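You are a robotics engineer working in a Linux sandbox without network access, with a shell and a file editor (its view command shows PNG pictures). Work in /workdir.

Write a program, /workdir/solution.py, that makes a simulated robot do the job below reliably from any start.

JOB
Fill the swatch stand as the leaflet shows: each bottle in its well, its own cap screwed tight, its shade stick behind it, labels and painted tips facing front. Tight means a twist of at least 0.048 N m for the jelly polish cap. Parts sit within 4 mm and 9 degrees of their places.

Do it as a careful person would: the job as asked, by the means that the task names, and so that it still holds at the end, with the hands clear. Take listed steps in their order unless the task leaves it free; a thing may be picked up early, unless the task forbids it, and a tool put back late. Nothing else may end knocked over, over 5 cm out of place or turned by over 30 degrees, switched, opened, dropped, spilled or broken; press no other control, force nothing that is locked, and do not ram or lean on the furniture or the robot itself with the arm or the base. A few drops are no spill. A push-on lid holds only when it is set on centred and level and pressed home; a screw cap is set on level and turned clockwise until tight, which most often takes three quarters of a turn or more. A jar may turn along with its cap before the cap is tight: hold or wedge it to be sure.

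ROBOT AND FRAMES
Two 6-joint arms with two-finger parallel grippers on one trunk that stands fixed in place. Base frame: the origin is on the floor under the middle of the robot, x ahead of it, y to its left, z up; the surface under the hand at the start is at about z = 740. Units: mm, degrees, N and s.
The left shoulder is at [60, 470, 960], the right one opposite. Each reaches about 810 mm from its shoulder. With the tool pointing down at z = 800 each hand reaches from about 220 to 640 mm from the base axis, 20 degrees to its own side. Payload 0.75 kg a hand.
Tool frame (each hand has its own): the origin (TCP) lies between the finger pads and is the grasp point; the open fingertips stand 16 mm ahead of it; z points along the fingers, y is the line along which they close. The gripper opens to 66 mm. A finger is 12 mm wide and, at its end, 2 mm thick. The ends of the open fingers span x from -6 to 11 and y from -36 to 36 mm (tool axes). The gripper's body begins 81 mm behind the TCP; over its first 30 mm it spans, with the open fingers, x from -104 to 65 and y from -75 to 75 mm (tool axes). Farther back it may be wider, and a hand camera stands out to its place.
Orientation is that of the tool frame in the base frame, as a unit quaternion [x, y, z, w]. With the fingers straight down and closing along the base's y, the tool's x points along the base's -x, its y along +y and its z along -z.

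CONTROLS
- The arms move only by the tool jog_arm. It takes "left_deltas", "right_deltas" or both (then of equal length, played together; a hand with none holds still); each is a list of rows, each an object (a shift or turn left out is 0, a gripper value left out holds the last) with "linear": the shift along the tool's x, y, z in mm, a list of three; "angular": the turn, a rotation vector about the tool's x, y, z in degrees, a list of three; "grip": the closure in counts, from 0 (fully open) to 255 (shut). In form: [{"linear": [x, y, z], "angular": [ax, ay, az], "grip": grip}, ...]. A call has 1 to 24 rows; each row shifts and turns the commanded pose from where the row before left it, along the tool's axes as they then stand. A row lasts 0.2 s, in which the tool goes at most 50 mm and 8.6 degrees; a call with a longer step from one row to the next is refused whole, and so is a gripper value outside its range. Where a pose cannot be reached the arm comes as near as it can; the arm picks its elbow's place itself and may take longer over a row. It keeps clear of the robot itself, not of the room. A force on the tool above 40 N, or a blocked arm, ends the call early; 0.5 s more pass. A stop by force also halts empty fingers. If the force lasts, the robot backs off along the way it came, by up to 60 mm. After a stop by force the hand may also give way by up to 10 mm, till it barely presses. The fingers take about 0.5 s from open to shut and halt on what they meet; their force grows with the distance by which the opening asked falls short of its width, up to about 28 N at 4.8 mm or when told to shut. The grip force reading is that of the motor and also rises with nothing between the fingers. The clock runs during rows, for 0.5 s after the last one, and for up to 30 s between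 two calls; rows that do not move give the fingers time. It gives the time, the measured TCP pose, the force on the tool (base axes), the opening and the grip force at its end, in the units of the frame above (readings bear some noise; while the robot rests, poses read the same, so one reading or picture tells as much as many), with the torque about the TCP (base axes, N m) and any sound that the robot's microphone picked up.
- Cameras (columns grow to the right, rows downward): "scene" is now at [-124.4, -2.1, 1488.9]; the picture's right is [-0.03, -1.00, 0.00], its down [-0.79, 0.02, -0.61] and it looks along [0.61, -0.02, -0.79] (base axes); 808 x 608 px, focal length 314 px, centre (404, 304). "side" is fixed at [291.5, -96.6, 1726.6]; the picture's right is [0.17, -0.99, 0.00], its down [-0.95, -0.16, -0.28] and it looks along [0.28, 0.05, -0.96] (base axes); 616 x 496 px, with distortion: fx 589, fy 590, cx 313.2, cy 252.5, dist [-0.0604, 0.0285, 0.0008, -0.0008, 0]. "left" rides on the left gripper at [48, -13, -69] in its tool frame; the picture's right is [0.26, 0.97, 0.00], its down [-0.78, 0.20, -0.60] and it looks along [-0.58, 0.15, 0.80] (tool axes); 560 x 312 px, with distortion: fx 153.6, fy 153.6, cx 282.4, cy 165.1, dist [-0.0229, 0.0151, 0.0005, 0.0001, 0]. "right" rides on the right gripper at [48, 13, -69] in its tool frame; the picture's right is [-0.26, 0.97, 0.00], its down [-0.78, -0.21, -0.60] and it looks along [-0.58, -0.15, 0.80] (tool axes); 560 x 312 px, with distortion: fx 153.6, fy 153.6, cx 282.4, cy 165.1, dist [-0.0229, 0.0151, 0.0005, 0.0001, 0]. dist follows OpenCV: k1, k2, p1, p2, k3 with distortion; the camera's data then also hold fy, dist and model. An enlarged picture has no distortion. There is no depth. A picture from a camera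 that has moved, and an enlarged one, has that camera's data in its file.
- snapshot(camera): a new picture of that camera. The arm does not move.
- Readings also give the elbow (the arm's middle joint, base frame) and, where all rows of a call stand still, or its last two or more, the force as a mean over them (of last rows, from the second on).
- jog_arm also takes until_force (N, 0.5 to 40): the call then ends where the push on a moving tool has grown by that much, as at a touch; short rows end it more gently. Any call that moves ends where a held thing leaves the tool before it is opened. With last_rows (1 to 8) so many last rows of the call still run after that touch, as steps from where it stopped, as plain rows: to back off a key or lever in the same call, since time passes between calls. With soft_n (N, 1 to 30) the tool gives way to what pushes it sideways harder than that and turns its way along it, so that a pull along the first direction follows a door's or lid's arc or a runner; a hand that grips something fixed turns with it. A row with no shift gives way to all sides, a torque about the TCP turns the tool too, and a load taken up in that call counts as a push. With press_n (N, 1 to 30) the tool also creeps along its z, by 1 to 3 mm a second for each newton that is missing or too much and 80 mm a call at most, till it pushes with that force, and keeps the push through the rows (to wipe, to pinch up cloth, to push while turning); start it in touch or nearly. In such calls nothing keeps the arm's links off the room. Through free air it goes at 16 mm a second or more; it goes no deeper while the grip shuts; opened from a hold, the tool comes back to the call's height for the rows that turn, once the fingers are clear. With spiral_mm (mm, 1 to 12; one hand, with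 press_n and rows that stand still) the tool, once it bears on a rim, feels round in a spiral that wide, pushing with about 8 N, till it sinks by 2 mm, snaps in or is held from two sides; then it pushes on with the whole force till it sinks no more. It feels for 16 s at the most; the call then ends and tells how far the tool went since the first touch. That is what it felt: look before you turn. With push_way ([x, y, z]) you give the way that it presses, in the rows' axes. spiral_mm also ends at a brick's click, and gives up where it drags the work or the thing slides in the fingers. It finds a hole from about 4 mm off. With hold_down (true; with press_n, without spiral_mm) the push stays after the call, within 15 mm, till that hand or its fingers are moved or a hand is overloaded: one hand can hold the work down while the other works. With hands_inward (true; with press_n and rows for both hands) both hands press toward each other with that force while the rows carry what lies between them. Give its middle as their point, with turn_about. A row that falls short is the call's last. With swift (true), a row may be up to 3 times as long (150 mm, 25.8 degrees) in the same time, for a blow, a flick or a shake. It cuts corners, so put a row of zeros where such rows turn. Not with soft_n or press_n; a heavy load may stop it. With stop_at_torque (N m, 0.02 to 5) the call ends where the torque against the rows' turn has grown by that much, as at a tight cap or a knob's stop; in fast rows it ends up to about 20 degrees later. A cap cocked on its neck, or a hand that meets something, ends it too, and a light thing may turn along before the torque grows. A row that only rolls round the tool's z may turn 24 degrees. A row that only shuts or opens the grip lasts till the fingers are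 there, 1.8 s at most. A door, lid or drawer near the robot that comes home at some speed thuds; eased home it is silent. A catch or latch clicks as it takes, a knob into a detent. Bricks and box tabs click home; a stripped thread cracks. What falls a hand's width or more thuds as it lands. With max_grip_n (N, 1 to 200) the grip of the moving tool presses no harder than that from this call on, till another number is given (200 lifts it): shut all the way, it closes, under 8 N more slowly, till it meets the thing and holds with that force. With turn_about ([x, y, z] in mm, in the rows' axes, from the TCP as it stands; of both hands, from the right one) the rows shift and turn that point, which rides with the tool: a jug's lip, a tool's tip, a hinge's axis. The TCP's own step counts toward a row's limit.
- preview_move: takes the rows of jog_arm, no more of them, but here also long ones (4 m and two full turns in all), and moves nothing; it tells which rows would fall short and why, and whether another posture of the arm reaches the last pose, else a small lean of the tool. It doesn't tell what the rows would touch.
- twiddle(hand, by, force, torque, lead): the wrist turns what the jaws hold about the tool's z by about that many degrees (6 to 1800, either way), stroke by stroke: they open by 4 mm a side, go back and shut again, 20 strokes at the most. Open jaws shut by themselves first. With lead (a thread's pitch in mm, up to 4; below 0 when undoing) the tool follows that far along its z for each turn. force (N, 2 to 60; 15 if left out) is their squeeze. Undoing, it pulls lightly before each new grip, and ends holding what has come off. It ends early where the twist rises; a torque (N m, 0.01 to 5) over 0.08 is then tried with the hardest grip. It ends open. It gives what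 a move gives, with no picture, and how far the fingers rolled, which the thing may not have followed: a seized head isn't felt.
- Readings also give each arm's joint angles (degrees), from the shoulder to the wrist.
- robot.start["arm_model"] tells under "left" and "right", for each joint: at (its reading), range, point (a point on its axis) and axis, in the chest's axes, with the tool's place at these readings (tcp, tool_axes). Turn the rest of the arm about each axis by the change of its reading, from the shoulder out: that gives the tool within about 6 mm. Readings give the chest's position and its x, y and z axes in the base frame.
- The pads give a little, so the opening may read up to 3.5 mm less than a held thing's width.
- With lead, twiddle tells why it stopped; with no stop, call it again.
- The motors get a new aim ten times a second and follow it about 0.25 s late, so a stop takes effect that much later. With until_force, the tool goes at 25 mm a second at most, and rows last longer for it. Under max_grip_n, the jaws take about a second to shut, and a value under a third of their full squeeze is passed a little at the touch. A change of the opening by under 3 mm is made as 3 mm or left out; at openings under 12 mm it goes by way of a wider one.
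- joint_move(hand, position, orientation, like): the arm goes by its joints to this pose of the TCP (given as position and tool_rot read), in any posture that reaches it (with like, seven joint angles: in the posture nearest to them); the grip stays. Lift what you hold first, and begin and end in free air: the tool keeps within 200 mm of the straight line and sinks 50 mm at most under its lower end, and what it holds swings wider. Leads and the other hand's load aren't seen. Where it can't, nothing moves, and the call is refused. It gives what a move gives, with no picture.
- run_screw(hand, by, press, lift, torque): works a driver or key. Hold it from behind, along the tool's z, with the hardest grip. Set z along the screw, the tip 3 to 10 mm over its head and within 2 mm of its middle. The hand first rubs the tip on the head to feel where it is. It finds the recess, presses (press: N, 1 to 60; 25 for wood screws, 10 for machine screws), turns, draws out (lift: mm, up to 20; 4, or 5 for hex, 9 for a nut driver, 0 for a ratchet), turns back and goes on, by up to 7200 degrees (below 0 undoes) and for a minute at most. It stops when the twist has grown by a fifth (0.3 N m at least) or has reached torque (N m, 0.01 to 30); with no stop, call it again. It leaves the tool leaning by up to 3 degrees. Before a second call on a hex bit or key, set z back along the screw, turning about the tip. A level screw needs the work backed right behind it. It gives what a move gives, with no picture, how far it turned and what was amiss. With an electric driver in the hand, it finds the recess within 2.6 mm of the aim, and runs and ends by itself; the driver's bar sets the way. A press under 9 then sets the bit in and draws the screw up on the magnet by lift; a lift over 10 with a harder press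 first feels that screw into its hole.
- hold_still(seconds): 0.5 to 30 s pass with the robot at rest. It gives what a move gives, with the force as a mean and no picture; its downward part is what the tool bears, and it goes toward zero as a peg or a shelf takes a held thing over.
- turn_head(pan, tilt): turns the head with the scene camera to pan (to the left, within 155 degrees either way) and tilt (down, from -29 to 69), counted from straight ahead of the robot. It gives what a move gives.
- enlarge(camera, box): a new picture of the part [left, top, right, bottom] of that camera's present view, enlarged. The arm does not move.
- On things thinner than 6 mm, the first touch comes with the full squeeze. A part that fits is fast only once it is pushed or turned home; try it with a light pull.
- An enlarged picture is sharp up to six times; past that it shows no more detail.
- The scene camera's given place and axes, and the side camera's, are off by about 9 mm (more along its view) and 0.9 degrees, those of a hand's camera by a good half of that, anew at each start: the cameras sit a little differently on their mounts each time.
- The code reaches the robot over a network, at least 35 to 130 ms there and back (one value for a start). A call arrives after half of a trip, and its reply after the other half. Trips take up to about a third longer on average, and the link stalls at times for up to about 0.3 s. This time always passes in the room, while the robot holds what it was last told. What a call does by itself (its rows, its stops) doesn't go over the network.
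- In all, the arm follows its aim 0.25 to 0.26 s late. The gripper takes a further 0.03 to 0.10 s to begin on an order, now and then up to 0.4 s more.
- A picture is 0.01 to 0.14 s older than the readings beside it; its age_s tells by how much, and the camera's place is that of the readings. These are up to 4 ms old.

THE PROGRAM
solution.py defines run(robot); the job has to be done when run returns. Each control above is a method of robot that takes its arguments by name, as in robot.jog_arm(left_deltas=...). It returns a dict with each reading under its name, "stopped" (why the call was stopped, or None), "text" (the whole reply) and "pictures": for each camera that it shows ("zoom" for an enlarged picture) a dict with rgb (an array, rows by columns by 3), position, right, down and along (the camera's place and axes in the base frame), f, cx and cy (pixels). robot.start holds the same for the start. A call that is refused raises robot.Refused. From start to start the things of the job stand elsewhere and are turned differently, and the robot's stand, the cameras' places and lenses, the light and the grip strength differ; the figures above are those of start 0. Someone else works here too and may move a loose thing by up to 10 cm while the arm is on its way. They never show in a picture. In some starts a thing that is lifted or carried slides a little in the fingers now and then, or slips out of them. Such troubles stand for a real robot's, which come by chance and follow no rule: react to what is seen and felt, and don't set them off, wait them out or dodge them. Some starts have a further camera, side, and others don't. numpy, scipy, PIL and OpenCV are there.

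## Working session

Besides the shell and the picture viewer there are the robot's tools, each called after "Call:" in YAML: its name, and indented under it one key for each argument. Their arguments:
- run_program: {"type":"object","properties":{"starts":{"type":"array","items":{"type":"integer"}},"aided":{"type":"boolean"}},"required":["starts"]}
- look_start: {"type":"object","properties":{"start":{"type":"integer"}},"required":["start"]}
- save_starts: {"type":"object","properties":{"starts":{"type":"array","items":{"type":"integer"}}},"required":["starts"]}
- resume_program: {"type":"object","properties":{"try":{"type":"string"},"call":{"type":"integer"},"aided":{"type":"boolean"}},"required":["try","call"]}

Start 0 reads:
clock: 0.0
left_position: [262.1, 125.0, 1073.2]
left_tool_rot: [0.0, 1.0, 0.005, -0.004]
left_force: [0.6, -0.4, 1.0]
left_wrist_torque: [-0.01, 0.0, 0.02]
left_gripper_width: 66.0
left_grip_force: 0.0
left_joint angles: [59.6, 8.5, 0.0, 76.7, 0.0, 95.5, 59.5]
left_elbow: [111.9, 381.0, 1247.8]
right_position: [319.3, -153.8, 1031.2]
right_tool_rot: [-0.001, 1.0, -0.005, -0.003]
right_force: [-0.6, -0.6, 0.3]
right_wrist_torque: [0.02, -0.01, -0.03]
right_gripper_width: 66.0
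right_grip_force: 0.0
right_joint angles: [50.7, 10.1, 0.0, 82.5, 0.0, 88.0, 50.6]
right_elbow: [131.0, -384.0, 1244.9]
chest position: [-0.1, -0.2, 960.0]
chest axes: [[1.0, 0.0, 0.0], [0.0, 1.0, 0.0], [0.0, 0.0, 1.0]]
head pan, tilt: [-1.5, 52.3]
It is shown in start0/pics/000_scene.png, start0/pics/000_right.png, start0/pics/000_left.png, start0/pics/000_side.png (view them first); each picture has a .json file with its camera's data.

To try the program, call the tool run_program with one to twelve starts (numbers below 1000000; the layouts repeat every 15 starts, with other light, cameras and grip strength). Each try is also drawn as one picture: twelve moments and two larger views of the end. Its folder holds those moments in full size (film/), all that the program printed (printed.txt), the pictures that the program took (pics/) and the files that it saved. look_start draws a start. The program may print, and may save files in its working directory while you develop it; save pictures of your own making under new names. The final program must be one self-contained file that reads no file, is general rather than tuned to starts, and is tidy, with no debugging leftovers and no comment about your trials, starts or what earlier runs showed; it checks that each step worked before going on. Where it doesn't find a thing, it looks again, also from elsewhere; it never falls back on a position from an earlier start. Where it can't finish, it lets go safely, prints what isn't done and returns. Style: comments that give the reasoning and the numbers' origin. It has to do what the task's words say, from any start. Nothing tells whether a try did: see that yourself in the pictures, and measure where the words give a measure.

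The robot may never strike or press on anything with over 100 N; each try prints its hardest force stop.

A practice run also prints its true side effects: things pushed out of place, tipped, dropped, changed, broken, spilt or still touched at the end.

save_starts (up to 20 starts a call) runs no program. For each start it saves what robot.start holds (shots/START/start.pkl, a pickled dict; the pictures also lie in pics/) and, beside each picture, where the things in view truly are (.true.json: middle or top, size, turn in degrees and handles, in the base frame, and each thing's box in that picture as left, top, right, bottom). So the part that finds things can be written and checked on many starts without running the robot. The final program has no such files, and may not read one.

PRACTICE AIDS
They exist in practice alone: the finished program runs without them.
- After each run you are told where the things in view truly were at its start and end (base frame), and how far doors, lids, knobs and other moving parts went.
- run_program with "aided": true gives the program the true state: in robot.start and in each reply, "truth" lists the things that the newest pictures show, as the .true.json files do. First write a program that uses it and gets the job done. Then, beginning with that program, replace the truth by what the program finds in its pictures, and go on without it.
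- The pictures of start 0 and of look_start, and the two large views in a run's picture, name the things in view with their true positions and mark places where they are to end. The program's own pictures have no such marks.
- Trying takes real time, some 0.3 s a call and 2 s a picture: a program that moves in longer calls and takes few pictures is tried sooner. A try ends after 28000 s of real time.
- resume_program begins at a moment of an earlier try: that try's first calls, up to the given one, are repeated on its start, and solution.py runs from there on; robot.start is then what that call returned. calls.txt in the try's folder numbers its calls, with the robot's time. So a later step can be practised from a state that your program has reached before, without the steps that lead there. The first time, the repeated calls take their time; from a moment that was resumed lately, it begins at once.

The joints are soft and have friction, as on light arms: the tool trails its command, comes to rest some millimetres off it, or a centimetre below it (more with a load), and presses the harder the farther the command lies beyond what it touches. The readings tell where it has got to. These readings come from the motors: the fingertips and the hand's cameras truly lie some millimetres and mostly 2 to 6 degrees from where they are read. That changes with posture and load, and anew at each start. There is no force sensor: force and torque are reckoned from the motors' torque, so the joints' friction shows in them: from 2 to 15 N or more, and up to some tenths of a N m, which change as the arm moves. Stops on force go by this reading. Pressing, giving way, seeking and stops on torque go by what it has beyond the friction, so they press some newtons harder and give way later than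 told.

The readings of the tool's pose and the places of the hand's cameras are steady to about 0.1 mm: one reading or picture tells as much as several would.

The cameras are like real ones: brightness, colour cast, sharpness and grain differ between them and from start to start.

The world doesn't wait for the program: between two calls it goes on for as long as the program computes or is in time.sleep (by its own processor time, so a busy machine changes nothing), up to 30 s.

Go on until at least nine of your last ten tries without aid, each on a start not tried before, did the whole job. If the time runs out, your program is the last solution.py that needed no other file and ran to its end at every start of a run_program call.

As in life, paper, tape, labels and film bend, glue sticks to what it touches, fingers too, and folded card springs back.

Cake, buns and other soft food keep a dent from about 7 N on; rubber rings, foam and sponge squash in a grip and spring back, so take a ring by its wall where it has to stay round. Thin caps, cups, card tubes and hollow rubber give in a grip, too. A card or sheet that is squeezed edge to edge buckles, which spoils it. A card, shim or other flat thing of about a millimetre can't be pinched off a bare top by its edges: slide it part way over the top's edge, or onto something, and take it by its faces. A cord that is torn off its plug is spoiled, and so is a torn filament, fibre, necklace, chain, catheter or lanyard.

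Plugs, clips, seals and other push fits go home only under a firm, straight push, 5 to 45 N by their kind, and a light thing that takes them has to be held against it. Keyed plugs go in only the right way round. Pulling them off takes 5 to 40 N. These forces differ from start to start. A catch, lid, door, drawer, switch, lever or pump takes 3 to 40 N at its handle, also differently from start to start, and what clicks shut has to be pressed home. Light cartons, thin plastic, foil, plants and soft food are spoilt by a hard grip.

```bash
cd /workdir; ls -laR . | head -50; cat start0/pics/*.json; nproc; free -g; python3 -c "import cv2, scipy, numpy; print(cv2.__version__, scipy.__version__, numpy.__version__)"
```

```text
.:
total 16
drwxr-xr-x  4 agent agent 4096 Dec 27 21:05 .
drwxr-xr-x 22 root  root  4096 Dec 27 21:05 ..
drwxr-xr-x  2 agent agent 4096 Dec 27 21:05 pics
drwxr-xr-x  3 agent agent 4096 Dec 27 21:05 start0

./pics:
total 8
drwxr-xr-x 2 agent agent 4096 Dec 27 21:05 .
drwxr-xr-x 4 agent agent 4096 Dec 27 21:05 ..

./start0:
total 12
drwxr-xr-x 3 agent agent 4096 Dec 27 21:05 .
drwxr-xr-x 4 agent agent 4096 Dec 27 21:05 ..
drwxr-xr-x 2 agent agent 4096 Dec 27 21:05 pics

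./start0/pics:
total 1752
drwxr-xr-x 2 agent agent   4096 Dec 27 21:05 .
drwxr-xr-x 3 agent agent   4096 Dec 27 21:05 ..
-rw-r--r-- 1 agent agent    273 Jan  1  1970 000_left.json
-rw-r--r-- 1 agent agent 242302 Jan  1  1970 000_left.png
-rw-r--r-- 1 agent agent    275 Jan  1  1970 000_right.json
-rw-r--r-- 1 agent agent 269979 Jan  1  1970 000_right.png
-rw-r--r-- 1 agent agent    197 Jan  1  1970 000_scene.json
-rw-r--r-- 1 agent agent 746382 Jan  1  1970 000_scene.png
-rw-r--r-- 1 agent agent    275 Jan  1  1970 000_side.json
-rw-r--r-- 1 agent agent 501681 Jan  1  1970 000_side.png
{"position": [214.1, 112.2, 1142.4], "right": [-0.2552, 0.9668, 0.0129], "down": [0.7789, 0.1977, 0.595], "along": [0.5728, 0.1619, -0.8036], "f": 153.6, "cx": 282.4, "cy": 165.1, "fy": 153.6, "dist": [-0.0229, 0.0151, 0.0005, 0.0001, 0], "model": "radial", "age_s": 0.024}{"position": [272.1, -139.7, 1100.1], "right": [0.2548, 0.967, -0.0088], "down": [0.7788, -0.1998, 0.5946], "along": [0.5733, -0.1583, -0.804], "f": 153.6, "cx": 282.4, "cy": 165.1, "fy": 153.6, "dist": [-0.0229, 0.0151, 0.0005, 0.0001, 0], "model": "radial", "age_s": 0.037}{"position": [-124.4, -2.1, 1488.9], "right": [-0.0256, -0.9997, 0.0], "down": [-0.7913, 0.0203, -0.6111], "along": [0.6109, -0.0157, -0.7916], "f": 313.8, "cx": 404.0, "cy": 304.0, "age_s": 0.019}{"position": [291.5, -96.6, 1726.6], "right": [0.1672, -0.9859, 0.0], "down": [-0.9464, -0.1605, -0.2804], "along": [0.2764, 0.0469, -0.9599], "f": 589.0, "cx": 313.2, "cy": 252.5, "fy": 590.0, "dist": [-0.0604, 0.0285, 0.0008, -0.0008, 0], "model": "radial", "age_s": 0.052}2
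               total        used        free      shared  buff/cache   available
Mem:               3           0           3           0           0           3
Swap:              0           0           0
4.12.0 1.16.1 2.3.5
```

View /workdir/start0/pics/000_scene.png

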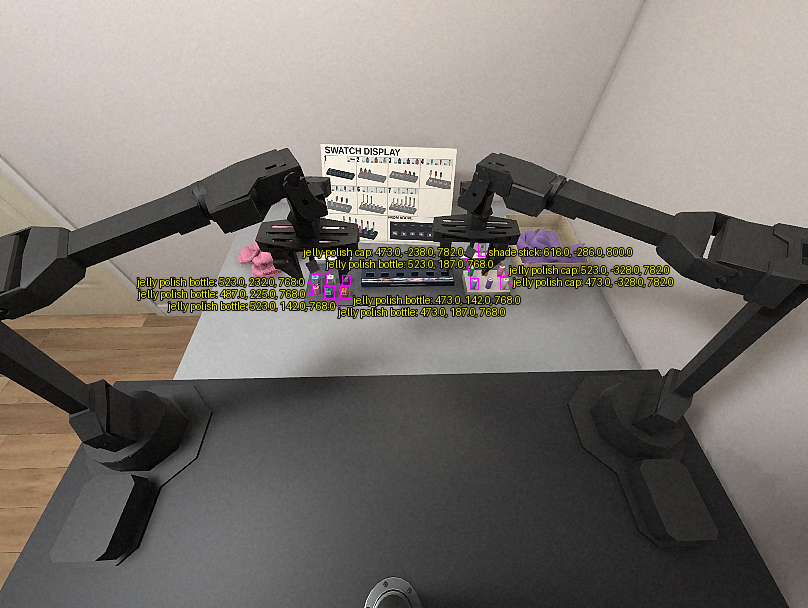

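View /workdir/start0/pics/000_right.png

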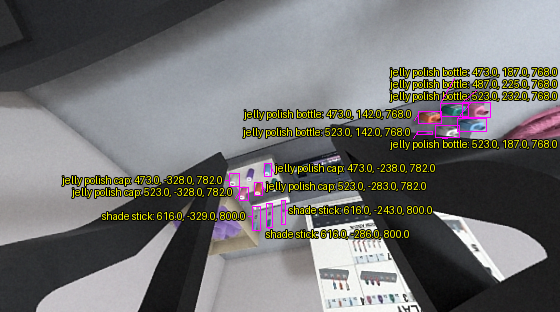

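View /workdir/start0/pics/000_left.png

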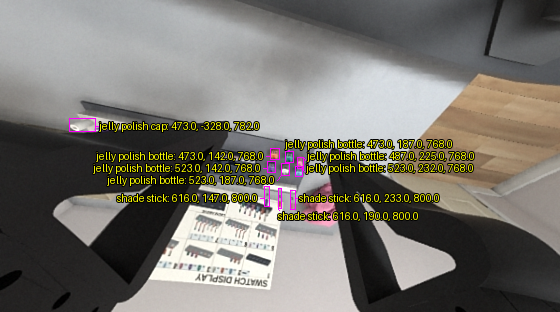

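View /workdir/start0/pics/000_side.png

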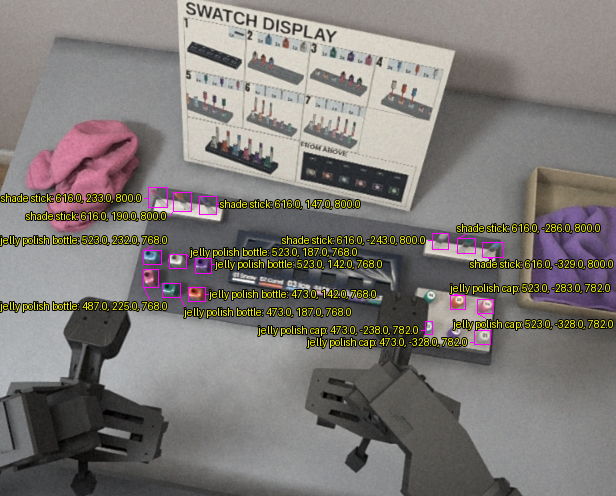

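Call:
save_starts:
  starts: [0,1,2,3,4,5,6,7,8,9,10,11,12,13,14]

```text
shots/0: start.pkl, pics/000_scene.true.json, pics/000_right.true.json, pics/000_left.true.json, pics/000_side.true.json
shots/1: start.pkl, pics/000_scene.true.json, pics/000_right.true.json, pics/000_left.true.json, pics/000_side.true.json
shots/2: start.pkl, pics/000_scene.true.json, pics/000_right.true.json, pics/000_left.true.json, pics/000_side.true.json
shots/3: start.pkl, pics/000_scene.true.json, pics/000_right.true.json, pics/000_left.true.json, pics/000_side.true.json
shots/4: start.pkl, pics/000_scene.true.json, pics/000_right.true.json, pics/000_left.true.json, pics/000_side.true.json
shots/5: start.pkl, pics/000_scene.true.json, pics/000_right.true.json, pics/000_left.true.json, pics/000_side.true.json
shots/6: start.pkl, pics/000_scene.true.json, pics/000_right.true.json, pics/000_left.true.json, pics/000_side.true.json
shots/7: start.pkl, pics/000_scene.true.json, pics/000_right.true.json, pics/000_left.true.json, pics/000_side.true.json
shots/8: start.pkl, pics/000_scene.true.json, pics/000_right.true.json, pics/000_left.true.json, pics/000_side.true.json
shots/9: start.pkl, pics/000_scene.true.json, pics/000_right.true.json, pics/000_left.true.json, pics/000_side.true.json
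shots/10: start.pkl, pics/000_scene.true.json, pics/000_right.true.json, pics/000_left.true.json, pics/000_side.true.json
shots/11: start.pkl, pics/000_scene.true.json, pics/000_right.true.json, pics/000_left.true.json, pics/000_side.true.json
shots/12: start.pkl, pics/000_scene.true.json, pics/000_right.true.json, pics/000_left.true.json, pics/000_side.true.json
shots/13: start.pkl, pics/000_scene.true.json, pics/000_right.true.json, pics/000_left.true.json, pics/000_side.true.json
shots/14: start.pkl, pics/000_scene.true.json, pics/000_right.true.json, pics/000_left.true.json, pics/000_side.true.json
```

Call:
look_start:
  start: 1

```text
clock: 0.0
left_position: [396.4, 132.1, 965.7]
left_tool_rot: [0.001, 1.0, 0.005, -0.005]
left_force: [0.2, 0.0, -0.5]
left_wrist_torque: [0.03, -0.01, 0.01]
left_gripper_width: 65.9
left_grip_force: 0.0
left_joint angles: [45.1, 25.4, 0.0, 72.3, 0.0, 83.2, 44.9]
left_elbow: [189.1, 341.0, 1206.1]
right_position: [324.0, -142.4, 1011.5]
right_tool_rot: [-0.001, 1.0, -0.005, -0.004]
right_force: [-0.3, 0.6, 0.4]
right_wrist_torque: [0.0, -0.04, -0.02]
right_gripper_width: 65.9
right_grip_force: 0.1
right_joint angles: [51.1, 12.9, 0.0, 82.5, 0.0, 85.4, 51.0]
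right_elbow: [137.9, -373.0, 1239.0]
chest position: [-0.0, -0.0, 959.9]
chest axes: [[1.0, 0.0, 0.0], [0.0, 1.0, 0.0], [0.0, 0.0, 1.0]]
head pan, tilt: [-14.5, 38.3]
pictures: runs/002_start1/pics/000_scene.png, runs/002_start1/pics/000_right.png, runs/002_start1/pics/000_left.png, runs/002_start1/pics/000_side.png
```

```bash
cd /workdir; ls shots/0/pics; cat shots/0/pics/000_side.true.json; echo; python3 -c "
import pickle
s=pickle.load(open('shots/0/start.pkl','rb'))
for k,v in s.items():
    if k=='pictures':
        for c,p in v.items(): print(c,{a:(b.shape if hasattr(b,'shape') and a=='rgb' else b) for a,b in p.items()})
    else: print(k,v)
"
```

```text
000_left.json
000_left.png
000_left.true.json
000_right.json
000_right.png
000_right.true.json
000_scene.json
000_scene.png
000_scene.true.json
000_side.json
000_side.png
000_side.true.json
{"time_s": 0.0, "things": [{"name": "jelly polish bottle", "centre": [523.0, 187.0, 768.0], "size": [22.0, 16.0, 40.0], "yaw": -90.0, "tilt": 0, "foot_top_z": [748.0, 788.0], "box": [169, 254, 186, 268]}, {"name": "shade stick", "centre": [616.0, -243.0, 800.0], "size": [11.0, 3.0, 100.0], "yaw": -90.0, "tilt": 2, "foot_top_z": [750.0, 850.0], "box": [432, 233, 448, 249]}, {"name": "jelly polish bottle", "centre": [473.0, 142.0, 768.0], "size": [22.0, 16.0, 40.0], "yaw": -90.0, "tilt": 0, "foot_top_z": [748.0, 788.0], "box": [188, 287, 205, 301]}, {"name": "shade stick", "centre": [616.0, 190.0, 800.0], "size": [11.0, 3.0, 100.0], "yaw": -90.0, "tilt": 2, "foot_top_z": [750.0, 850.0], "box": [173, 192, 191, 211]}, {"name": "jelly polish bottle", "centre": [523.0, 232.0, 768.0], "size": [22.0, 16.0, 40.0], "yaw": -90.0, "tilt": 0, "foot_top_z": [748.0, 788.0], "box": [143, 250, 161, 264]}, {"name": "shade stick", "centre": [616.0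, -329.0, 800.0], "size": [11.0, 3.0, 100.0], "yaw": -90.0, "tilt": 2, "foot_top_z": [750.0, 850.0], "box": [482, 242, 503, 257]}, {"name": "jelly polish bottle", "centre": [487.0, 225.0, 768.0], "size": [22.0, 16.0, 40.0], "yaw": -157.0, "tilt": 0, "foot_top_z": [748.0, 788.0], "box": [143, 269, 158, 287]}, {"name": "shade stick", "centre": [616.0, 233.0, 800.0], "size": [11.0, 3.0, 100.0], "yaw": -90.0, "tilt": 2, "foot_top_z": [750.0, 850.0], "box": [148, 187, 167, 207]}, {"name": "jelly polish bottle", "centre": [523.0, 142.0, 768.0], "size": [22.0, 16.0, 40.0], "yaw": -90.0, "tilt": 0, "foot_top_z": [748.0, 788.0], "box": [195, 258, 211, 273]}, {"name": "shade stick", "centre": [616.0, 147.0, 800.0], "size": [11.0, 3.0, 100.0], "yaw": -90.0, "tilt": 2, "foot_top_z": [750.0, 850.0], "box": [199, 196, 216, 214]}, {"name": "jelly polish bottle", "centre": [473.0, 187.0, 768.0], "size": [22.0, 16.0, 40.0], "yaw": -90.0, "tilt": 0, "foot_top_z": [748.0, 788.0], "box": [162, 283, 180, 297]}, {"name": "shade stick", "centre": [616.0, -286.0, 800.0], "size": [11.0, 3.0, 100.0], "yaw": -90.0, "tilt": 2, "foot_top_z": [750.0, 850.0], "box": [457, 238, 475, 253]}, {"name": "jelly polish cap", "centre": [473.0, -328.0, 782.0], "size": [17.0, 17.0, 59.0], "yaw": -90.0, "tilt": 0, "foot_top_z": [753.0, 812.0], "box": [474, 330, 490, 344]}, {"name": "jelly polish cap", "centre": [523.0, -283.0, 782.0], "size": [17.0, 17.0, 59.0], "yaw": -90.0, "tilt": 0, "foot_top_z": [753.0, 812.0], "box": [450, 295, 465, 309]}, {"name": "jelly polish cap", "centre": [473.0, -238.0, 782.0], "size": [17.0, 17.0, 59.0], "yaw": -90.0, "tilt": 0, "foot_top_z": [753.0, 812.0], "box": [425, 321, 432, 334]}, {"name": "jelly polish cap", "centre": [523.0, -328.0, 782.0], "size": [17.0, 17.0, 59.0], "yaw":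 -90.0, "tilt": 0, "foot_top_z": [753.0, 812.0], "box": [477, 299, 493, 313]}]}
stopped None
text clock: 0.0
left_position: [262.1, 125.0, 1073.2]
left_tool_rot: [0.0, 1.0, 0.005, -0.004]
left_force: [0.6, -0.4, 1.0]
left_wrist_torque: [-0.01, 0.0, 0.02]
left_gripper_width: 66.0
left_grip_force: 0.0
left_joint angles: [59.6, 8.5, 0.0, 76.7, 0.0, 95.5, 59.5]
left_elbow: [111.9, 381.0, 1247.8]
right_position: [319.3, -153.8, 1031.2]
right_tool_rot: [-0.001, 1.0, -0.005, -0.003]
right_force: [-0.6, -0.6, 0.3]
right_wrist_torque: [0.02, -0.01, -0.03]
right_gripper_width: 66.0
right_grip_force: 0.0
right_joint angles: [50.7, 10.1, 0.0, 82.5, 0.0, 88.0, 50.6]
right_elbow: [131.0, -384.0, 1244.9]
chest position: [-0.1, -0.2, 960.0]
chest axes: [[1.0, 0.0, 0.0], [0.0, 1.0, 0.0], [0.0, 0.0, 1.0]]
head pan, tilt: [-1.5, 52.3]
clock 0.0
left_position [262.1, 125.0, 1073.2]
left_tool_rot [0.0, 1.0, 0.005, -0.004]
left_force [0.6, -0.4, 1.0]
left_wrist_torque [-0.01, 0.0, 0.02]
left_gripper_width 66.0
left_grip_force 0.0
left_joint angles [59.6, 8.5, 0.0, 76.7, 0.0, 95.5, 59.5]
left_elbow [111.9, 381.0, 1247.8]
right_position [319.3, -153.8, 1031.2]
right_tool_rot [-0.001, 1.0, -0.005, -0.003]
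right_force [-0.6, -0.6, 0.3]
right_wrist_torque [0.02, -0.01, -0.03]
right_gripper_width 66.0
right_grip_force 0.0
right_joint angles [50.7, 10.1, 0.0, 82.5, 0.0, 88.0, 50.6]
right_elbow [131.0, -384.0, 1244.9]
chest position [-0.1, -0.2, 960.0]
chest axes [[1.0, 0.0, 0.0], [0.0, 1.0, 0.0], [0.0, 0.0, 1.0]]
head pan, tilt [-1.5, 52.3]
scene {'position': array([-124.4,   -2.1, 1488.9]), 'right': array([-0.0256, -0.9997,  0.    ]), 'down': array([-0.7913,  0.0203, -0.6111]), 'along': array([ 0.6109, -0.0157, -0.7916]), 'f': 313.8, 'cx': 404.0, 'cy': 304.0, 'age_s': 0.019, 'rgb': (608, 808, 3)}
right {'position': array([ 272.1, -139.7, 1100.1]), 'right': array([ 0.2548,  0.967 , -0.0088]), 'down': array([ 0.7788, -0.1998,  0.5946]), 'along': array([ 0.5733, -0.1583, -0.804 ]), 'f': 153.6, 'cx': 282.4, 'cy': 165.1, 'fy': 153.6, 'dist': array([-0.0229,  0.0151,  0.0005,  0.0001,  0.    ]), 'model': 'radial', 'age_s': 0.037, 'rgb': (312, 560, 3)}
left {'position': array([ 214.1,  112.2, 1142.4]), 'right': array([-0.2552,  0.9668,  0.0129]), 'down': array([0.7789, 0.1977, 0.595 ]), 'along': array([ 0.5728,  0.1619, -0.8036]), 'f': 153.6, 'cx': 282.4, 'cy': 165.1, 'fy': 153.6, 'dist': array([-0.0229,  0.0151,  0.0005,  0.0001,  0.    ]), 'model': 'radial', 'age_s': 0.024, 'rgb': (312, 560, 3)}
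side {'position': array([ 291.5,  -96.6, 1726.6]), 'right': array([ 0.1672, -0.9859,  0.    ]), 'down': array([-0.9464, -0.1605, -0.2804]), 'along': array([ 0.2764,  0.0469, -0.9599]), 'f': 589.0, 'cx': 313.2, 'cy': 252.5, 'fy': 590.0, 'dist': array([-0.0604,  0.0285,  0.0008, -0.0008,  0.    ]), 'model': 'radial', 'age_s': 0.052, 'rgb': (496, 616, 3)}
arm_model {'left': {'at': [59.62, 8.55, 0.0, 76.66, 0.04, 95.54, 59.55], 'range': [[-175.0, 175.0], [-104.0, 70.0], [0.0, 0.0], [2.0, 178.0], [-175.0, 175.0], [-105.0, 126.0], [-175.0, 175.0]], 'point': [[60.0, 470.0, -48.1], [60.0, 470.0, 0.0], [60.0, 470.0, 0.0], [112.3, 380.7, 287.8], [213.1, 208.8, 304.5], [263.5, 122.8, 312.9], [262.7, 124.0, 208.2]], 'axis': [[0.0, 0.0, -1.0], [0.8627, 0.5057, 0.0], [0.0, 0.0, 0.0], [0.8627, 0.5057, 0.0], [-0.5039, 0.8597, -0.0836], [0.8628, 0.5056, -0.0007], [0.0072, -0.0109, 0.9999]], 'slides': [False, False, False, False, False, False, False], 'tcp': [262.1, 125.0, 113.2], 'tool_axes': [[-1.0, 0.0005, 0.0064], [0.0006, 0.9999, 0.0109], [-0.0064, 0.0109, -0.9999]]}, 'right': {'at': [50.69, 10.14, 0.0, 82.52, -0.03, 87.96, 50.57], 'range': [[-175.0, 175.0], [-104.0, 70.0], [0.0, 0.0], [2.0, 178.0], [-175.0, 175.0], [-105.0, 126.0], [-175.0, 175.0]], 'point': [[60.0, -470.0, -48.0], [60.0, -470.0, 0.0], [60.0, -470.0, 0.0], [130.6, -383.8, 284.8], [257.2, -229.2, 275.6], [320.4, -151.9, 270.9], [319.8, -152.8, 166.2]], 'axis': [[0.0, 0.0, 1.0], [-0.7737, 0.6335, 0.0], [0.0, 0.0, 0.0], [-0.7737, 0.6335, 0.0], [0.6329, 0.7729, -0.0464], [-0.7737, 0.6335, -0.0005], [-0.0065, -0.0086, -0.9999]], 'slides': [False, False, False, False, False, False, False], 'tcp': [319.2, -153.7, 71.2], 'tool_axes': [[-1.0, -0.0013, 0.0057], [-0.0014, 1.0, -0.0086], [-0.0057, -0.0086, -0.9999]]}}
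```

View /workdir/runs/002_start1/pics/000_side.png

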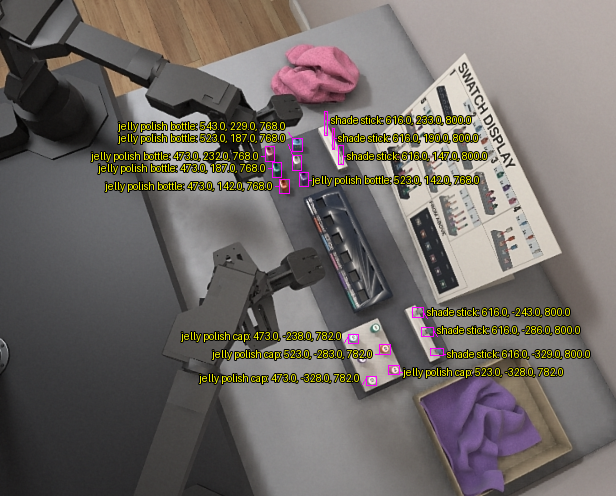

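View /workdir/runs/002_start1/pics/000_scene.png

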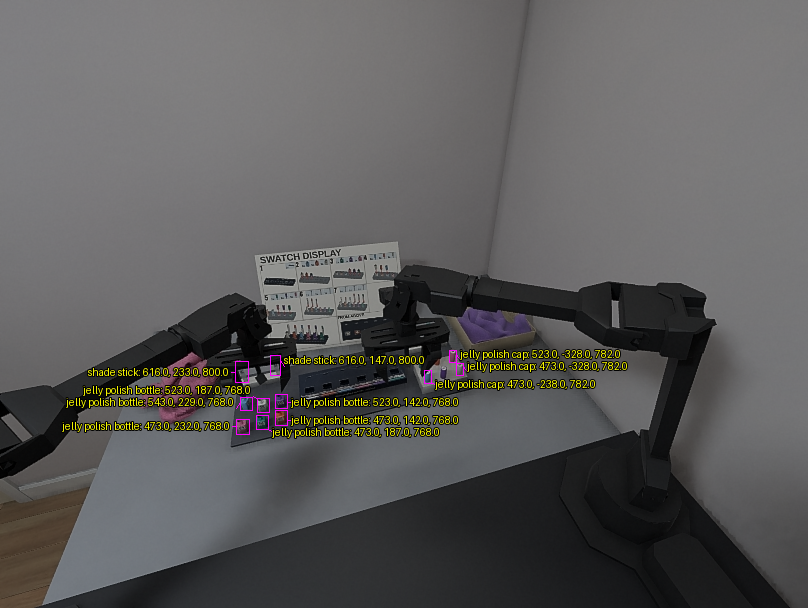

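```bash
cd /workdir; python3 -c "
import json,glob,pickle
for s in range(15):
    th={}
    for f in glob.glob(f'shots/{s}/pics/*.true.json'):
        for t in json.load(open(f))['things']:
            th[(t['name'],tuple(t['centre']))]=t
    st=pickle.load(open(f'shots/{s}/start.pkl','rb'))
    print('START',s,list(st['pictures']),st['left_position'],st['right_position'],st['head pan, tilt'], st['pictures']['scene']['position'],st['pictures']['scene']['f'],st['pictures']['left']['f'],st['pictures']['right']['f'])
    names=sorted(set(k[0] for k in th))
    for n in names:
        print('  ',n,[(tuple(int(c) for c in k[1]),int(t['yaw']),t['tilt']) for k,t in sorted(th.items()) if k[0]==n], [t['size'] for k,t in th.items() if k[0]==n][0])
"
```

```text
START 0 ['scene', 'right', 'left', 'side'] [262.1, 125.0, 1073.2] [319.3, -153.8, 1031.2] [-1.5, 52.3] [-124.4   -2.1 1488.9] 313.8 153.6 153.6
   jelly polish bottle [((473, 142, 768), -90, 0), ((473, 187, 768), -90, 0), ((487, 225, 768), -157, 0), ((523, 142, 768), -90, 0), ((523, 187, 768), -90, 0), ((523, 232, 768), -90, 0)] [22.0, 16.0, 40.0]
   jelly polish cap [((473, -328, 782), -90, 0), ((473, -238, 782), -90, 0), ((523, -328, 782), -90, 0), ((523, -283, 782), -90, 0)] [17.0, 17.0, 59.0]
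   shade stick [((616, -329, 800), -90, 2), ((616, -286, 800), -90, 2), ((616, -243, 800), -90, 2), ((616, 147, 800), -90, 2), ((616, 190, 800), -90, 2), ((616, 233, 800), -90, 2)] [11.0, 3.0, 100.0]
START 1 ['scene', 'right', 'left', 'side'] [396.4, 132.1, 965.7] [324.0, -142.4, 1011.5] [-14.5, 38.3] [-113.9  -24.1 1511. ] 356.5 153.6 153.6
   jelly polish bottle [((473, 142, 768), -90, 0), ((473, 187, 768), -90, 0), ((473, 232, 768), -90, 0), ((523, 142, 768), -90, 0), ((523, 187, 768), -90, 0), ((543, 229, 768), -20, 0)] [22.0, 16.0, 40.0]
   jelly polish cap [((473, -328, 782), -90, 0), ((473, -238, 782), -90, 0), ((523, -328, 782), -90, 0), ((523, -283, 782), -90, 0)] [17.0, 17.0, 59.0]
   shade stick [((616, -329, 800), -90, 2), ((616, -286, 800), -90, 2), ((616, -243, 800), -90, 2), ((616, 147, 800), -90, 2), ((616, 190, 800), -90, 2), ((616, 233, 800), -90, 2)] [11.0, 3.0, 100.0]
START 2 ['scene', 'right', 'left', 'side'] [316.2, 159.8, 1083.8] [267.5, -112.1, 1081.8] [3.8, 52.4] [-124.7    5.4 1488.8] 351.1 153.6 153.6
   jelly polish bottle [((473, 142, 768), -90, 0), ((473, 187, 768), -90, 0), ((473, 232, 768), -90, 0), ((523, 142, 768), -90, 0), ((523, 187, 768), -90, 0), ((523, 232, 768), -90, 0)] [22.0, 16.0, 40.0]
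   jelly polish cap [((473, -328, 782), -90, 0), ((473, -238, 782), -90, 0), ((523, -328, 782), -90, 0), ((523, -283, 782), -90, 0)] [17.0, 17.0, 59.0]
   shade stick [((616, -329, 800), -90, 2), ((616, -286, 800), -90, 2), ((616, -243, 800), -90, 2), ((616, 147, 800), -90, 2), ((616, 190, 800), -90, 2), ((616, 233, 800), -90, 2)] [11.0, 3.0, 100.0]
START 3 ['scene', 'right', 'left', 'side'] [328.3, 133.7, 1021.8] [389.3, -152.6, 966.8] [-3.6, 36.6] [-109.8   -6.2 1513.7] 313.8 153.6 153.6
   jelly polish bottle [((523, 142, 768), -90, 0), ((523, 187, 768), -90, 0), ((523, 232, 768), -90, 0), ((573, 142, 768), -90, 0), ((573, 187, 768), -90, 0), ((573, 232, 768), -90, 0)] [22.0, 16.0, 40.0]
   jelly polish cap [((523, -328, 782), -90, 0), ((523, -238, 782), -90, 0), ((573, -328, 782), -90, 0), ((573, -283, 782), -90, 0)] [17.0, 17.0, 59.0]
   shade stick [((666, -329, 800), -90, 2), ((666, -286, 800), -90, 2), ((666, -243, 800), -90, 2), ((666, 147, 800), -90, 2), ((666, 190, 800), -90, 2), ((666, 233, 800), -90, 2)] [11.0, 3.0, 100.0]
START 4 ['scene', 'right', 'left', 'side'] [324.3, 142.7, 1063.5] [367.2, -200.1, 1027.4] [1.9, 44.9] [-116.5    3.  1500.2] 388.5 153.6 153.6
   jelly polish bottle [((473, 142, 768), -90, 0), ((473, 187, 768), -90, 0), ((473, 232, 768), -90, 0), ((523, 187, 768), -90, 0), ((523, 232, 768), -90, 0), ((526, 131, 768), -104, 0)] [22.0, 16.0, 40.0]
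   jelly polish cap [((473, -328, 782), -90, 0), ((473, -238, 782), -90, 0), ((523, -328, 782), -90, 0), ((523, -283, 782), -90, 0)] [17.0, 17.0, 59.0]
   shade stick [((616, -329, 800), -90, 2), ((616, -286, 800), -90, 2), ((616, -243, 800), -90, 2), ((616, 147, 800), -90, 2), ((616, 190, 800), -90, 2), ((616, 233, 800), -90, 2)] [11.0, 3.0, 100.0]
START 5 ['scene', 'right', 'left', 'side'] [316.6, 158.5, 1035.4] [329.9, -128.6, 993.0] [-0.8, 39.7] [-1.1190e+02 -1.4000e+00  1.5086e+03] 309.6 153.6 153.6
   jelly polish bottle [((458, 136, 768), 175, 0), ((473, 187, 768), -90, 0), ((473, 232, 768), -90, 0), ((523, 142, 768), -90, 0), ((523, 187, 768), -90, 0), ((523, 232, 768), -90, 0)] [22.0, 16.0, 40.0]
   jelly polish cap [((473, -328, 782), -90, 0), ((473, -238, 782), -90, 0), ((523, -328, 782), -90, 0), ((523, -283, 782), -90, 0)] [17.0, 17.0, 59.0]
   shade stick [((616, -329, 800), -90, 2), ((616, -286, 800), -90, 2), ((616, -243, 800), -90, 2), ((616, 147, 800), -90, 2), ((616, 190, 800), -90, 2), ((616, 233, 800), -90, 2)] [11.0, 3.0, 100.0]
START 6 ['scene', 'right', 'left', 'side'] [336.1, 708.1, 1047.1] [361.7, -210.3, 1039.2] [9.2, 46.0] [-118.7   14.3 1498.4] 306.3 153.6 153.6
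   jelly polish bottle [((473, 142, 768), -90, 0), ((473, 187, 768), -90, 0), ((473, 232, 768), -90, 0), ((510, 129, 768), -134, 0), ((523, 187, 768), -90, 0), ((523, 232, 768), -90, 0)] [22.0, 16.0, 40.0]
   jelly polish cap [((473, -328, 782), -90, 0), ((473, -238, 782), -90, 0), ((523, -328, 782), -90, 0), ((523, -283, 782), -90, 0)] [17.0, 17.0, 59.0]
   shade stick [((616, -329, 800), -90, 2), ((616, -286, 800), -90, 2), ((616, -243, 800), -90, 2), ((616, 147, 800), -90, 2), ((616, 190, 800), -90, 2), ((616, 233, 800), -90, 2)] [11.0, 3.0, 100.0]
START 7 ['scene', 'right', 'left', 'side'] [329.2, 131.4, 1035.4] [322.0, -147.4, 1061.3] [-9.3, 55.5] [-129.2  -12.7 1484.4] 320.4 153.6 153.6
   jelly polish bottle [((473, 187, 768), -90, 0), ((473, 232, 768), -90, 0), ((489, 148, 768), -161, 0), ((513, 248, 768), -143, 0), ((523, 142, 768), -90, 0), ((523, 187, 768), -90, 0)] [22.0, 16.0, 40.0]
   jelly polish cap [((473, -328, 782), -90, 0), ((473, -238, 782), -90, 0), ((523, -328, 782), -90, 0), ((523, -283, 782), -90, 0)] [17.0, 17.0, 59.0]
   shade stick [((616, -329, 800), -90, 2), ((616, -286, 800), -90, 2), ((616, -243, 800), -90, 2), ((616, 147, 800), -90, 2), ((616, 190, 800), -90, 2), ((616, 233, 800), -90, 2)] [11.0, 3.0, 100.0]
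START 8 ['scene', 'right', 'left', 'side'] [321.1, 150.2, 1058.8] [320.0, -152.7, 1049.2] [0.6, 37.5] [-1.1020e+02  1.0000e+00  1.5123e+03] 335.7 153.6 153.6
   jelly polish bottle [((473, 187, 768), -90, 0), ((473, 232, 768), -90, 0), ((482, 126, 768), 61, 0), ((523, 142, 768), -90, 0), ((523, 187, 768), -90, 0), ((523, 232, 768), -90, 0)] [22.0, 16.0, 40.0]
   jelly polish cap [((473, -328, 782), -90, 0), ((473, -238, 782), -90, 0), ((523, -283, 782), -90, 0), ((542, -386, 749), 90, 91)] [17.0, 17.0, 59.0]
   shade stick [((616, -329, 800), -90, 2), ((616, -286, 800), -90, 2), ((616, -243, 800), -90, 2), ((616, 147, 800), -90, 2), ((616, 190, 800), -90, 2), ((616, 233, 800), -90, 2)] [11.0, 3.0, 100.0]
START 9 ['scene', 'right', 'left', 'side'] [331.1, 124.9, 1006.6] [328.2, -133.1, 1015.5] [-6.5, 44.1] [-116.4  -10.3 1501.4] 363.9 153.6 153.6
   jelly polish bottle [((473, 142, 768), -90, 0), ((473, 187, 768), -90, 0), ((484, 229, 768), -159, 0), ((523, 142, 768), -90, 0), ((523, 187, 768), -90, 0), ((523, 232, 768), -90, 0)] [22.0, 16.0, 40.0]
   jelly polish cap [((473, -328, 782), -90, 0), ((473, -238, 782), -90, 0), ((523, -328, 782), -90, 0), ((523, -283, 782), -90, 0)] [17.0, 17.0, 59.0]
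   shade stick [((616, -329, 800), -90, 2), ((616, -286, 800), -90, 2), ((616, -243, 800), -90, 2), ((616, 147, 800), -90, 2), ((616, 190, 800), -90, 2), ((616, 233, 800), -90, 2)] [11.0, 3.0, 100.0]
START 10 ['scene', 'right', 'left', 'side'] [333.7, 706.9, 976.9] [325.1, -140.5, 1040.8] [7.5, 57.6] [-131.5    9.8 1481.6] 338.8 153.6 153.6
   jelly polish bottle [((473, 187, 768), -90, 0), ((473, 232, 768), -90, 0), ((486, 139, 768), -152, 0), ((523, 187, 768), -90, 0), ((523, 232, 768), -90, 0), ((528, 132, 768), 104, 0)] [22.0, 16.0, 40.0]
   jelly polish cap [((473, -328, 782), -90, 0), ((473, -238, 782), -90, 0), ((523, -328, 782), -90, 0), ((523, -283, 782), -90, 0)] [17.0, 17.0, 59.0]
   shade stick [((616, -329, 800), -90, 2), ((616, -286, 800), -90, 2), ((616, -243, 800), -90, 2), ((616, 147, 800), -90, 2), ((616, 190, 800), -90, 2), ((616, 233, 800), -90, 2)] [11.0, 3.0, 100.0]
START 11 ['scene', 'right', 'left', 'side'] [353.4, 681.7, 976.6] [310.5, -171.2, 1084.8] [1.5, 54.2] [-126.7    2.1 1486.3] 391.7 153.6 153.6
   jelly polish bottle [((473, 92, 768), -90, 0), ((473, 137, 768), -90, 0), ((473, 182, 768), -90, 0), ((523, 92, 768), -90, 0), ((523, 137, 768), -90, 0), ((541, 198, 768), 11, 0)] [22.0, 16.0, 40.0]
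   jelly polish cap [((473, -378, 782), -90, 0), ((473, -288, 782), -90, 0), ((523, -378, 782), -90, 0), ((523, -333, 782), -90, 0)] [17.0, 17.0, 59.0]
   shade stick [((616, -379, 800), -90, 2), ((616, -336, 800), -90, 2), ((616, -293, 800), -90, 2), ((616, 97, 800), -90, 2), ((616, 140, 800), -90, 2), ((616, 183, 800), -90, 2)] [11.0, 3.0, 100.0]
START 12 ['scene', 'right', 'left', 'side'] [335.5, 709.0, 1064.5] [361.4, -210.8, 1043.3] [-8.6, 50.5] [-123.3  -12.7 1491.6] 418.4 153.6 153.6
   jelly polish bottle [((523, 187, 768), -90, 0), ((523, 232, 768), -90, 0), ((528, 124, 768), -127, 0), ((573, 187, 768), -90, 0), ((573, 232, 768), -90, 0), ((578, 130, 768), -5, 0)] [22.0, 16.0, 40.0]
   jelly polish cap [((523, -328, 782), -90, 0), ((523, -238, 782), -90, 0), ((573, -328, 782), -90, 0), ((573, -283, 782), -90, 0)] [17.0, 17.0, 59.0]
   shade stick [((666, -329, 800), -90, 2), ((666, -286, 800), -90, 2), ((666, -243, 800), -90, 2), ((666, 147, 800), -90, 2), ((666, 190, 800), -90, 2), ((666, 233, 800), -90, 2)] [11.0, 3.0, 100.0]
START 13 ['scene', 'right', 'left', 'side'] [376.3, 183.3, 1006.4] [270.6, -104.0, 1070.4] [-11.2, 43.2] [-116.8  -17.9 1502.8] 362.1 153.6 153.6
   jelly polish bottle [((504, 192, 768), -15, 0), ((523, 142, 768), -90, 0), ((523, 232, 768), -90, 0), ((573, 187, 768), -90, 0), ((573, 232, 768), -90, 0), ((588, 147, 768), 129, 0)] [22.0, 16.0, 40.0]
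   jelly polish cap [((523, -328, 782), -90, 0), ((523, -238, 782), -90, 0), ((573, -328, 782), -90, 0), ((573, -283, 782), -90, 0)] [17.0, 17.0, 59.0]
   shade stick [((666, -329, 800), -90, 2), ((666, -286, 800), -90, 2), ((666, -243, 800), -90, 2), ((666, 147, 800), -90, 2), ((666, 190, 800), -90, 2), ((666, 233, 800), -90, 2)] [11.0, 3.0, 100.0]
START 14 ['scene', 'right', 'left', 'side'] [335.9, 111.9, 1046.2] [321.7, -148.5, 1057.5] [-5.8, 37.7] [-110.9   -9.7 1511.8] 408.7 153.6 153.6
   jelly polish bottle [((509, 181, 768), 33, 0), ((523, 142, 768), -90, 0), ((523, 232, 768), -90, 0), ((557, 232, 768), 4, 0), ((573, 142, 768), -90, 0), ((573, 187, 768), -90, 0)] [22.0, 16.0, 40.0]
   jelly polish cap [((523, -328, 782), -90, 0), ((523, -238, 782), -90, 0), ((573, -328, 782), -90, 0), ((573, -283, 782), -90, 0)] [17.0, 17.0, 59.0]
   shade stick [((666, -329, 800), -90, 2), ((666, -286, 800), -90, 2), ((666, -243, 800), -90, 2), ((666, 147, 800), -90, 2), ((666, 190, 800), -90, 2), ((666, 233, 800), -90, 2)] [11.0, 3.0, 100.0]
```

```bash
cd /workdir; python3 -c "
from PIL import Image
W=Image.new('RGB',(616*3,496*3))
for i in range(9):
    W.paste(Image.open(f'shots/{i}/pics/000_side.png'),((i%3)*616,(i//3)*496))
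W.save('pics/sides.png')
W=Image.new('RGB',(616*3,496*2))
for i in range(6):
    W.paste(Image.open(f'shots/{i+9}/pics/000_side.png'),((i%3)*616,(i//3)*496))
W.save('pics/sides2.png')
"
```

```text
(no output)
```

View /workdir/pics/sides.png

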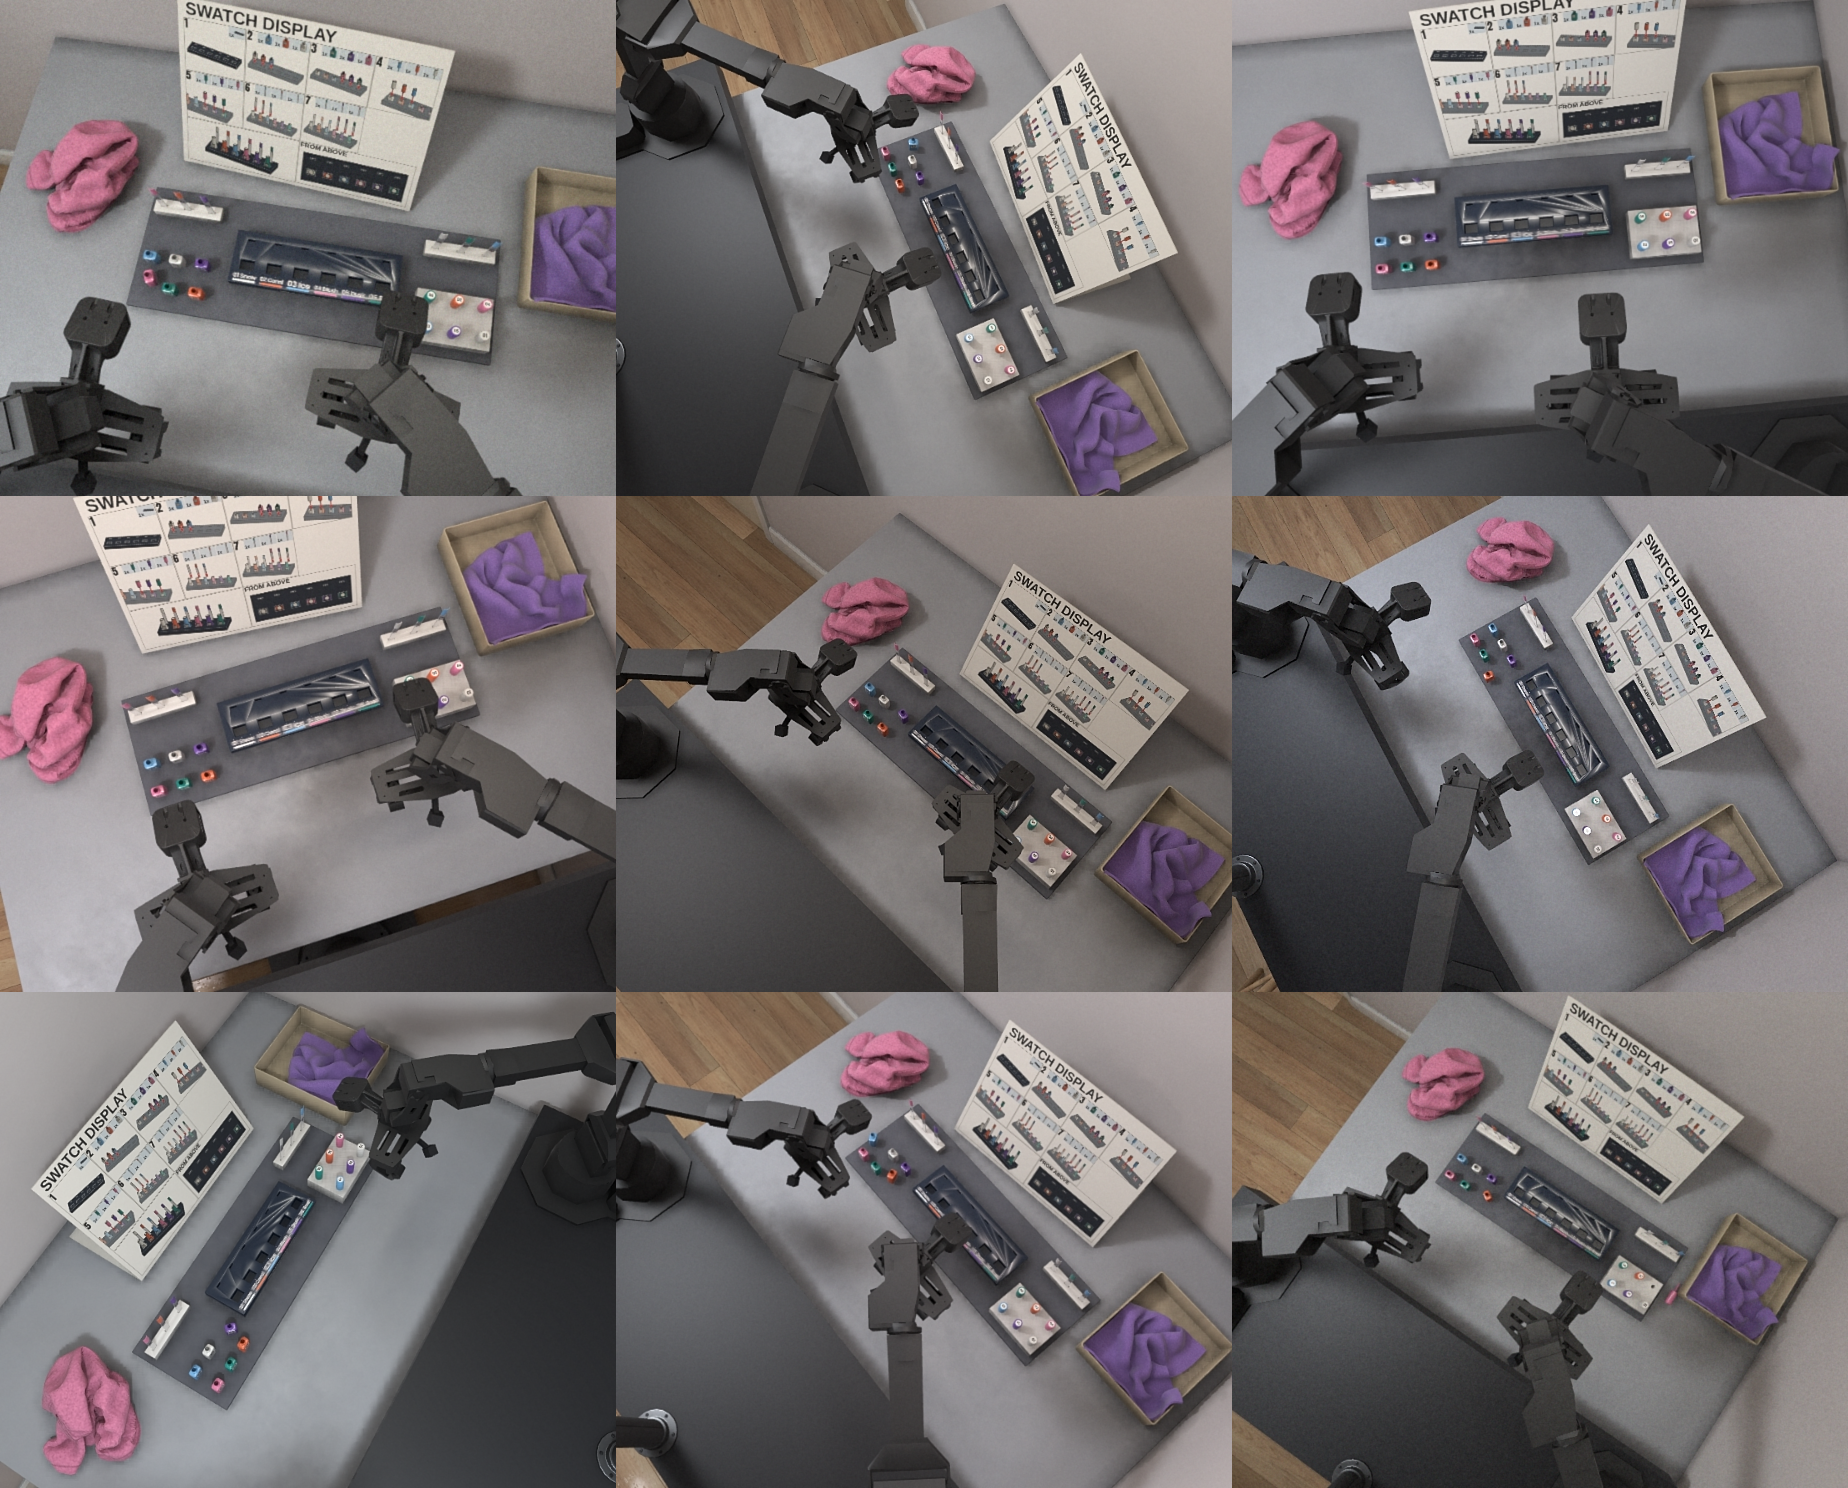

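```bash
cd /workdir; cat > solution.py <<'EOF'
import numpy as np
from scipy.spatial.transform import Rotation as Rot
from PIL import Image
def proj(p,X):
    d=np.array(X)-p['position']; z=d@p['along']
    return np.array([p['cx']+p['f']*(d@p['right'])/z,p['cy']+p['f']*(d@p['down'])/z])
def run(robot):
    s=robot.start
    print(s.keys())
    r=robot.joint_move(hand='left',position=[330,420,1050],orientation=[0,1,0,0]); print(r['text'])
    r=robot.joint_move(hand='right',position=[330,-420,1050],orientation=[0,1,0,0]); print(r['text'])
    r=robot.turn_head(pan=-3,tilt=45); print(r['text'], r['pictures'].keys())
    r=robot.snapshot(camera='scene'); p=r['pictures']['scene']
    def z(name,X,h):
        u,v=proj(p,X)
        r=robot.enlarge(camera='scene',box=[int(u-h*4/3),int(v-h),int(u+h*4/3),int(v+h)])
        q=r['pictures']['zoom']
        print(name,q['rgb'].shape,{k:v for k,v in q.items() if k!='rgb'})
        Image.fromarray(q['rgb']).save(name+'.png')
    z('leaf',[760,-10,870],60)
    z('stand',[530,-50,760],40)
    z('bot',[530,190,760],40)
    z('caps',[530,-290,760],40)
    z('bot2',[500,190,760],20)
    for n,b in dict(sleaf=[170,0,460,215],sleaf1=[170,0,320,112],sleaf2=[310,20,460,132],sleaf3=[170,80,320,192],sleaf4=[290,100,440,212],sstand=[225,200,410,338],sbot=[130,180,270,310],scap=[400,220,540,360]).items():
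        r=robot.enlarge(camera='side',box=b); q=r['pictures']['zoom']
        print(n,q['rgb'].shape,{k:v for k,v in q.items() if k!='rgb'})
        Image.fromarray(q['rgb']).save(n+'.png')
    print(r['text'])
EOF
```

```text
(no output)
```

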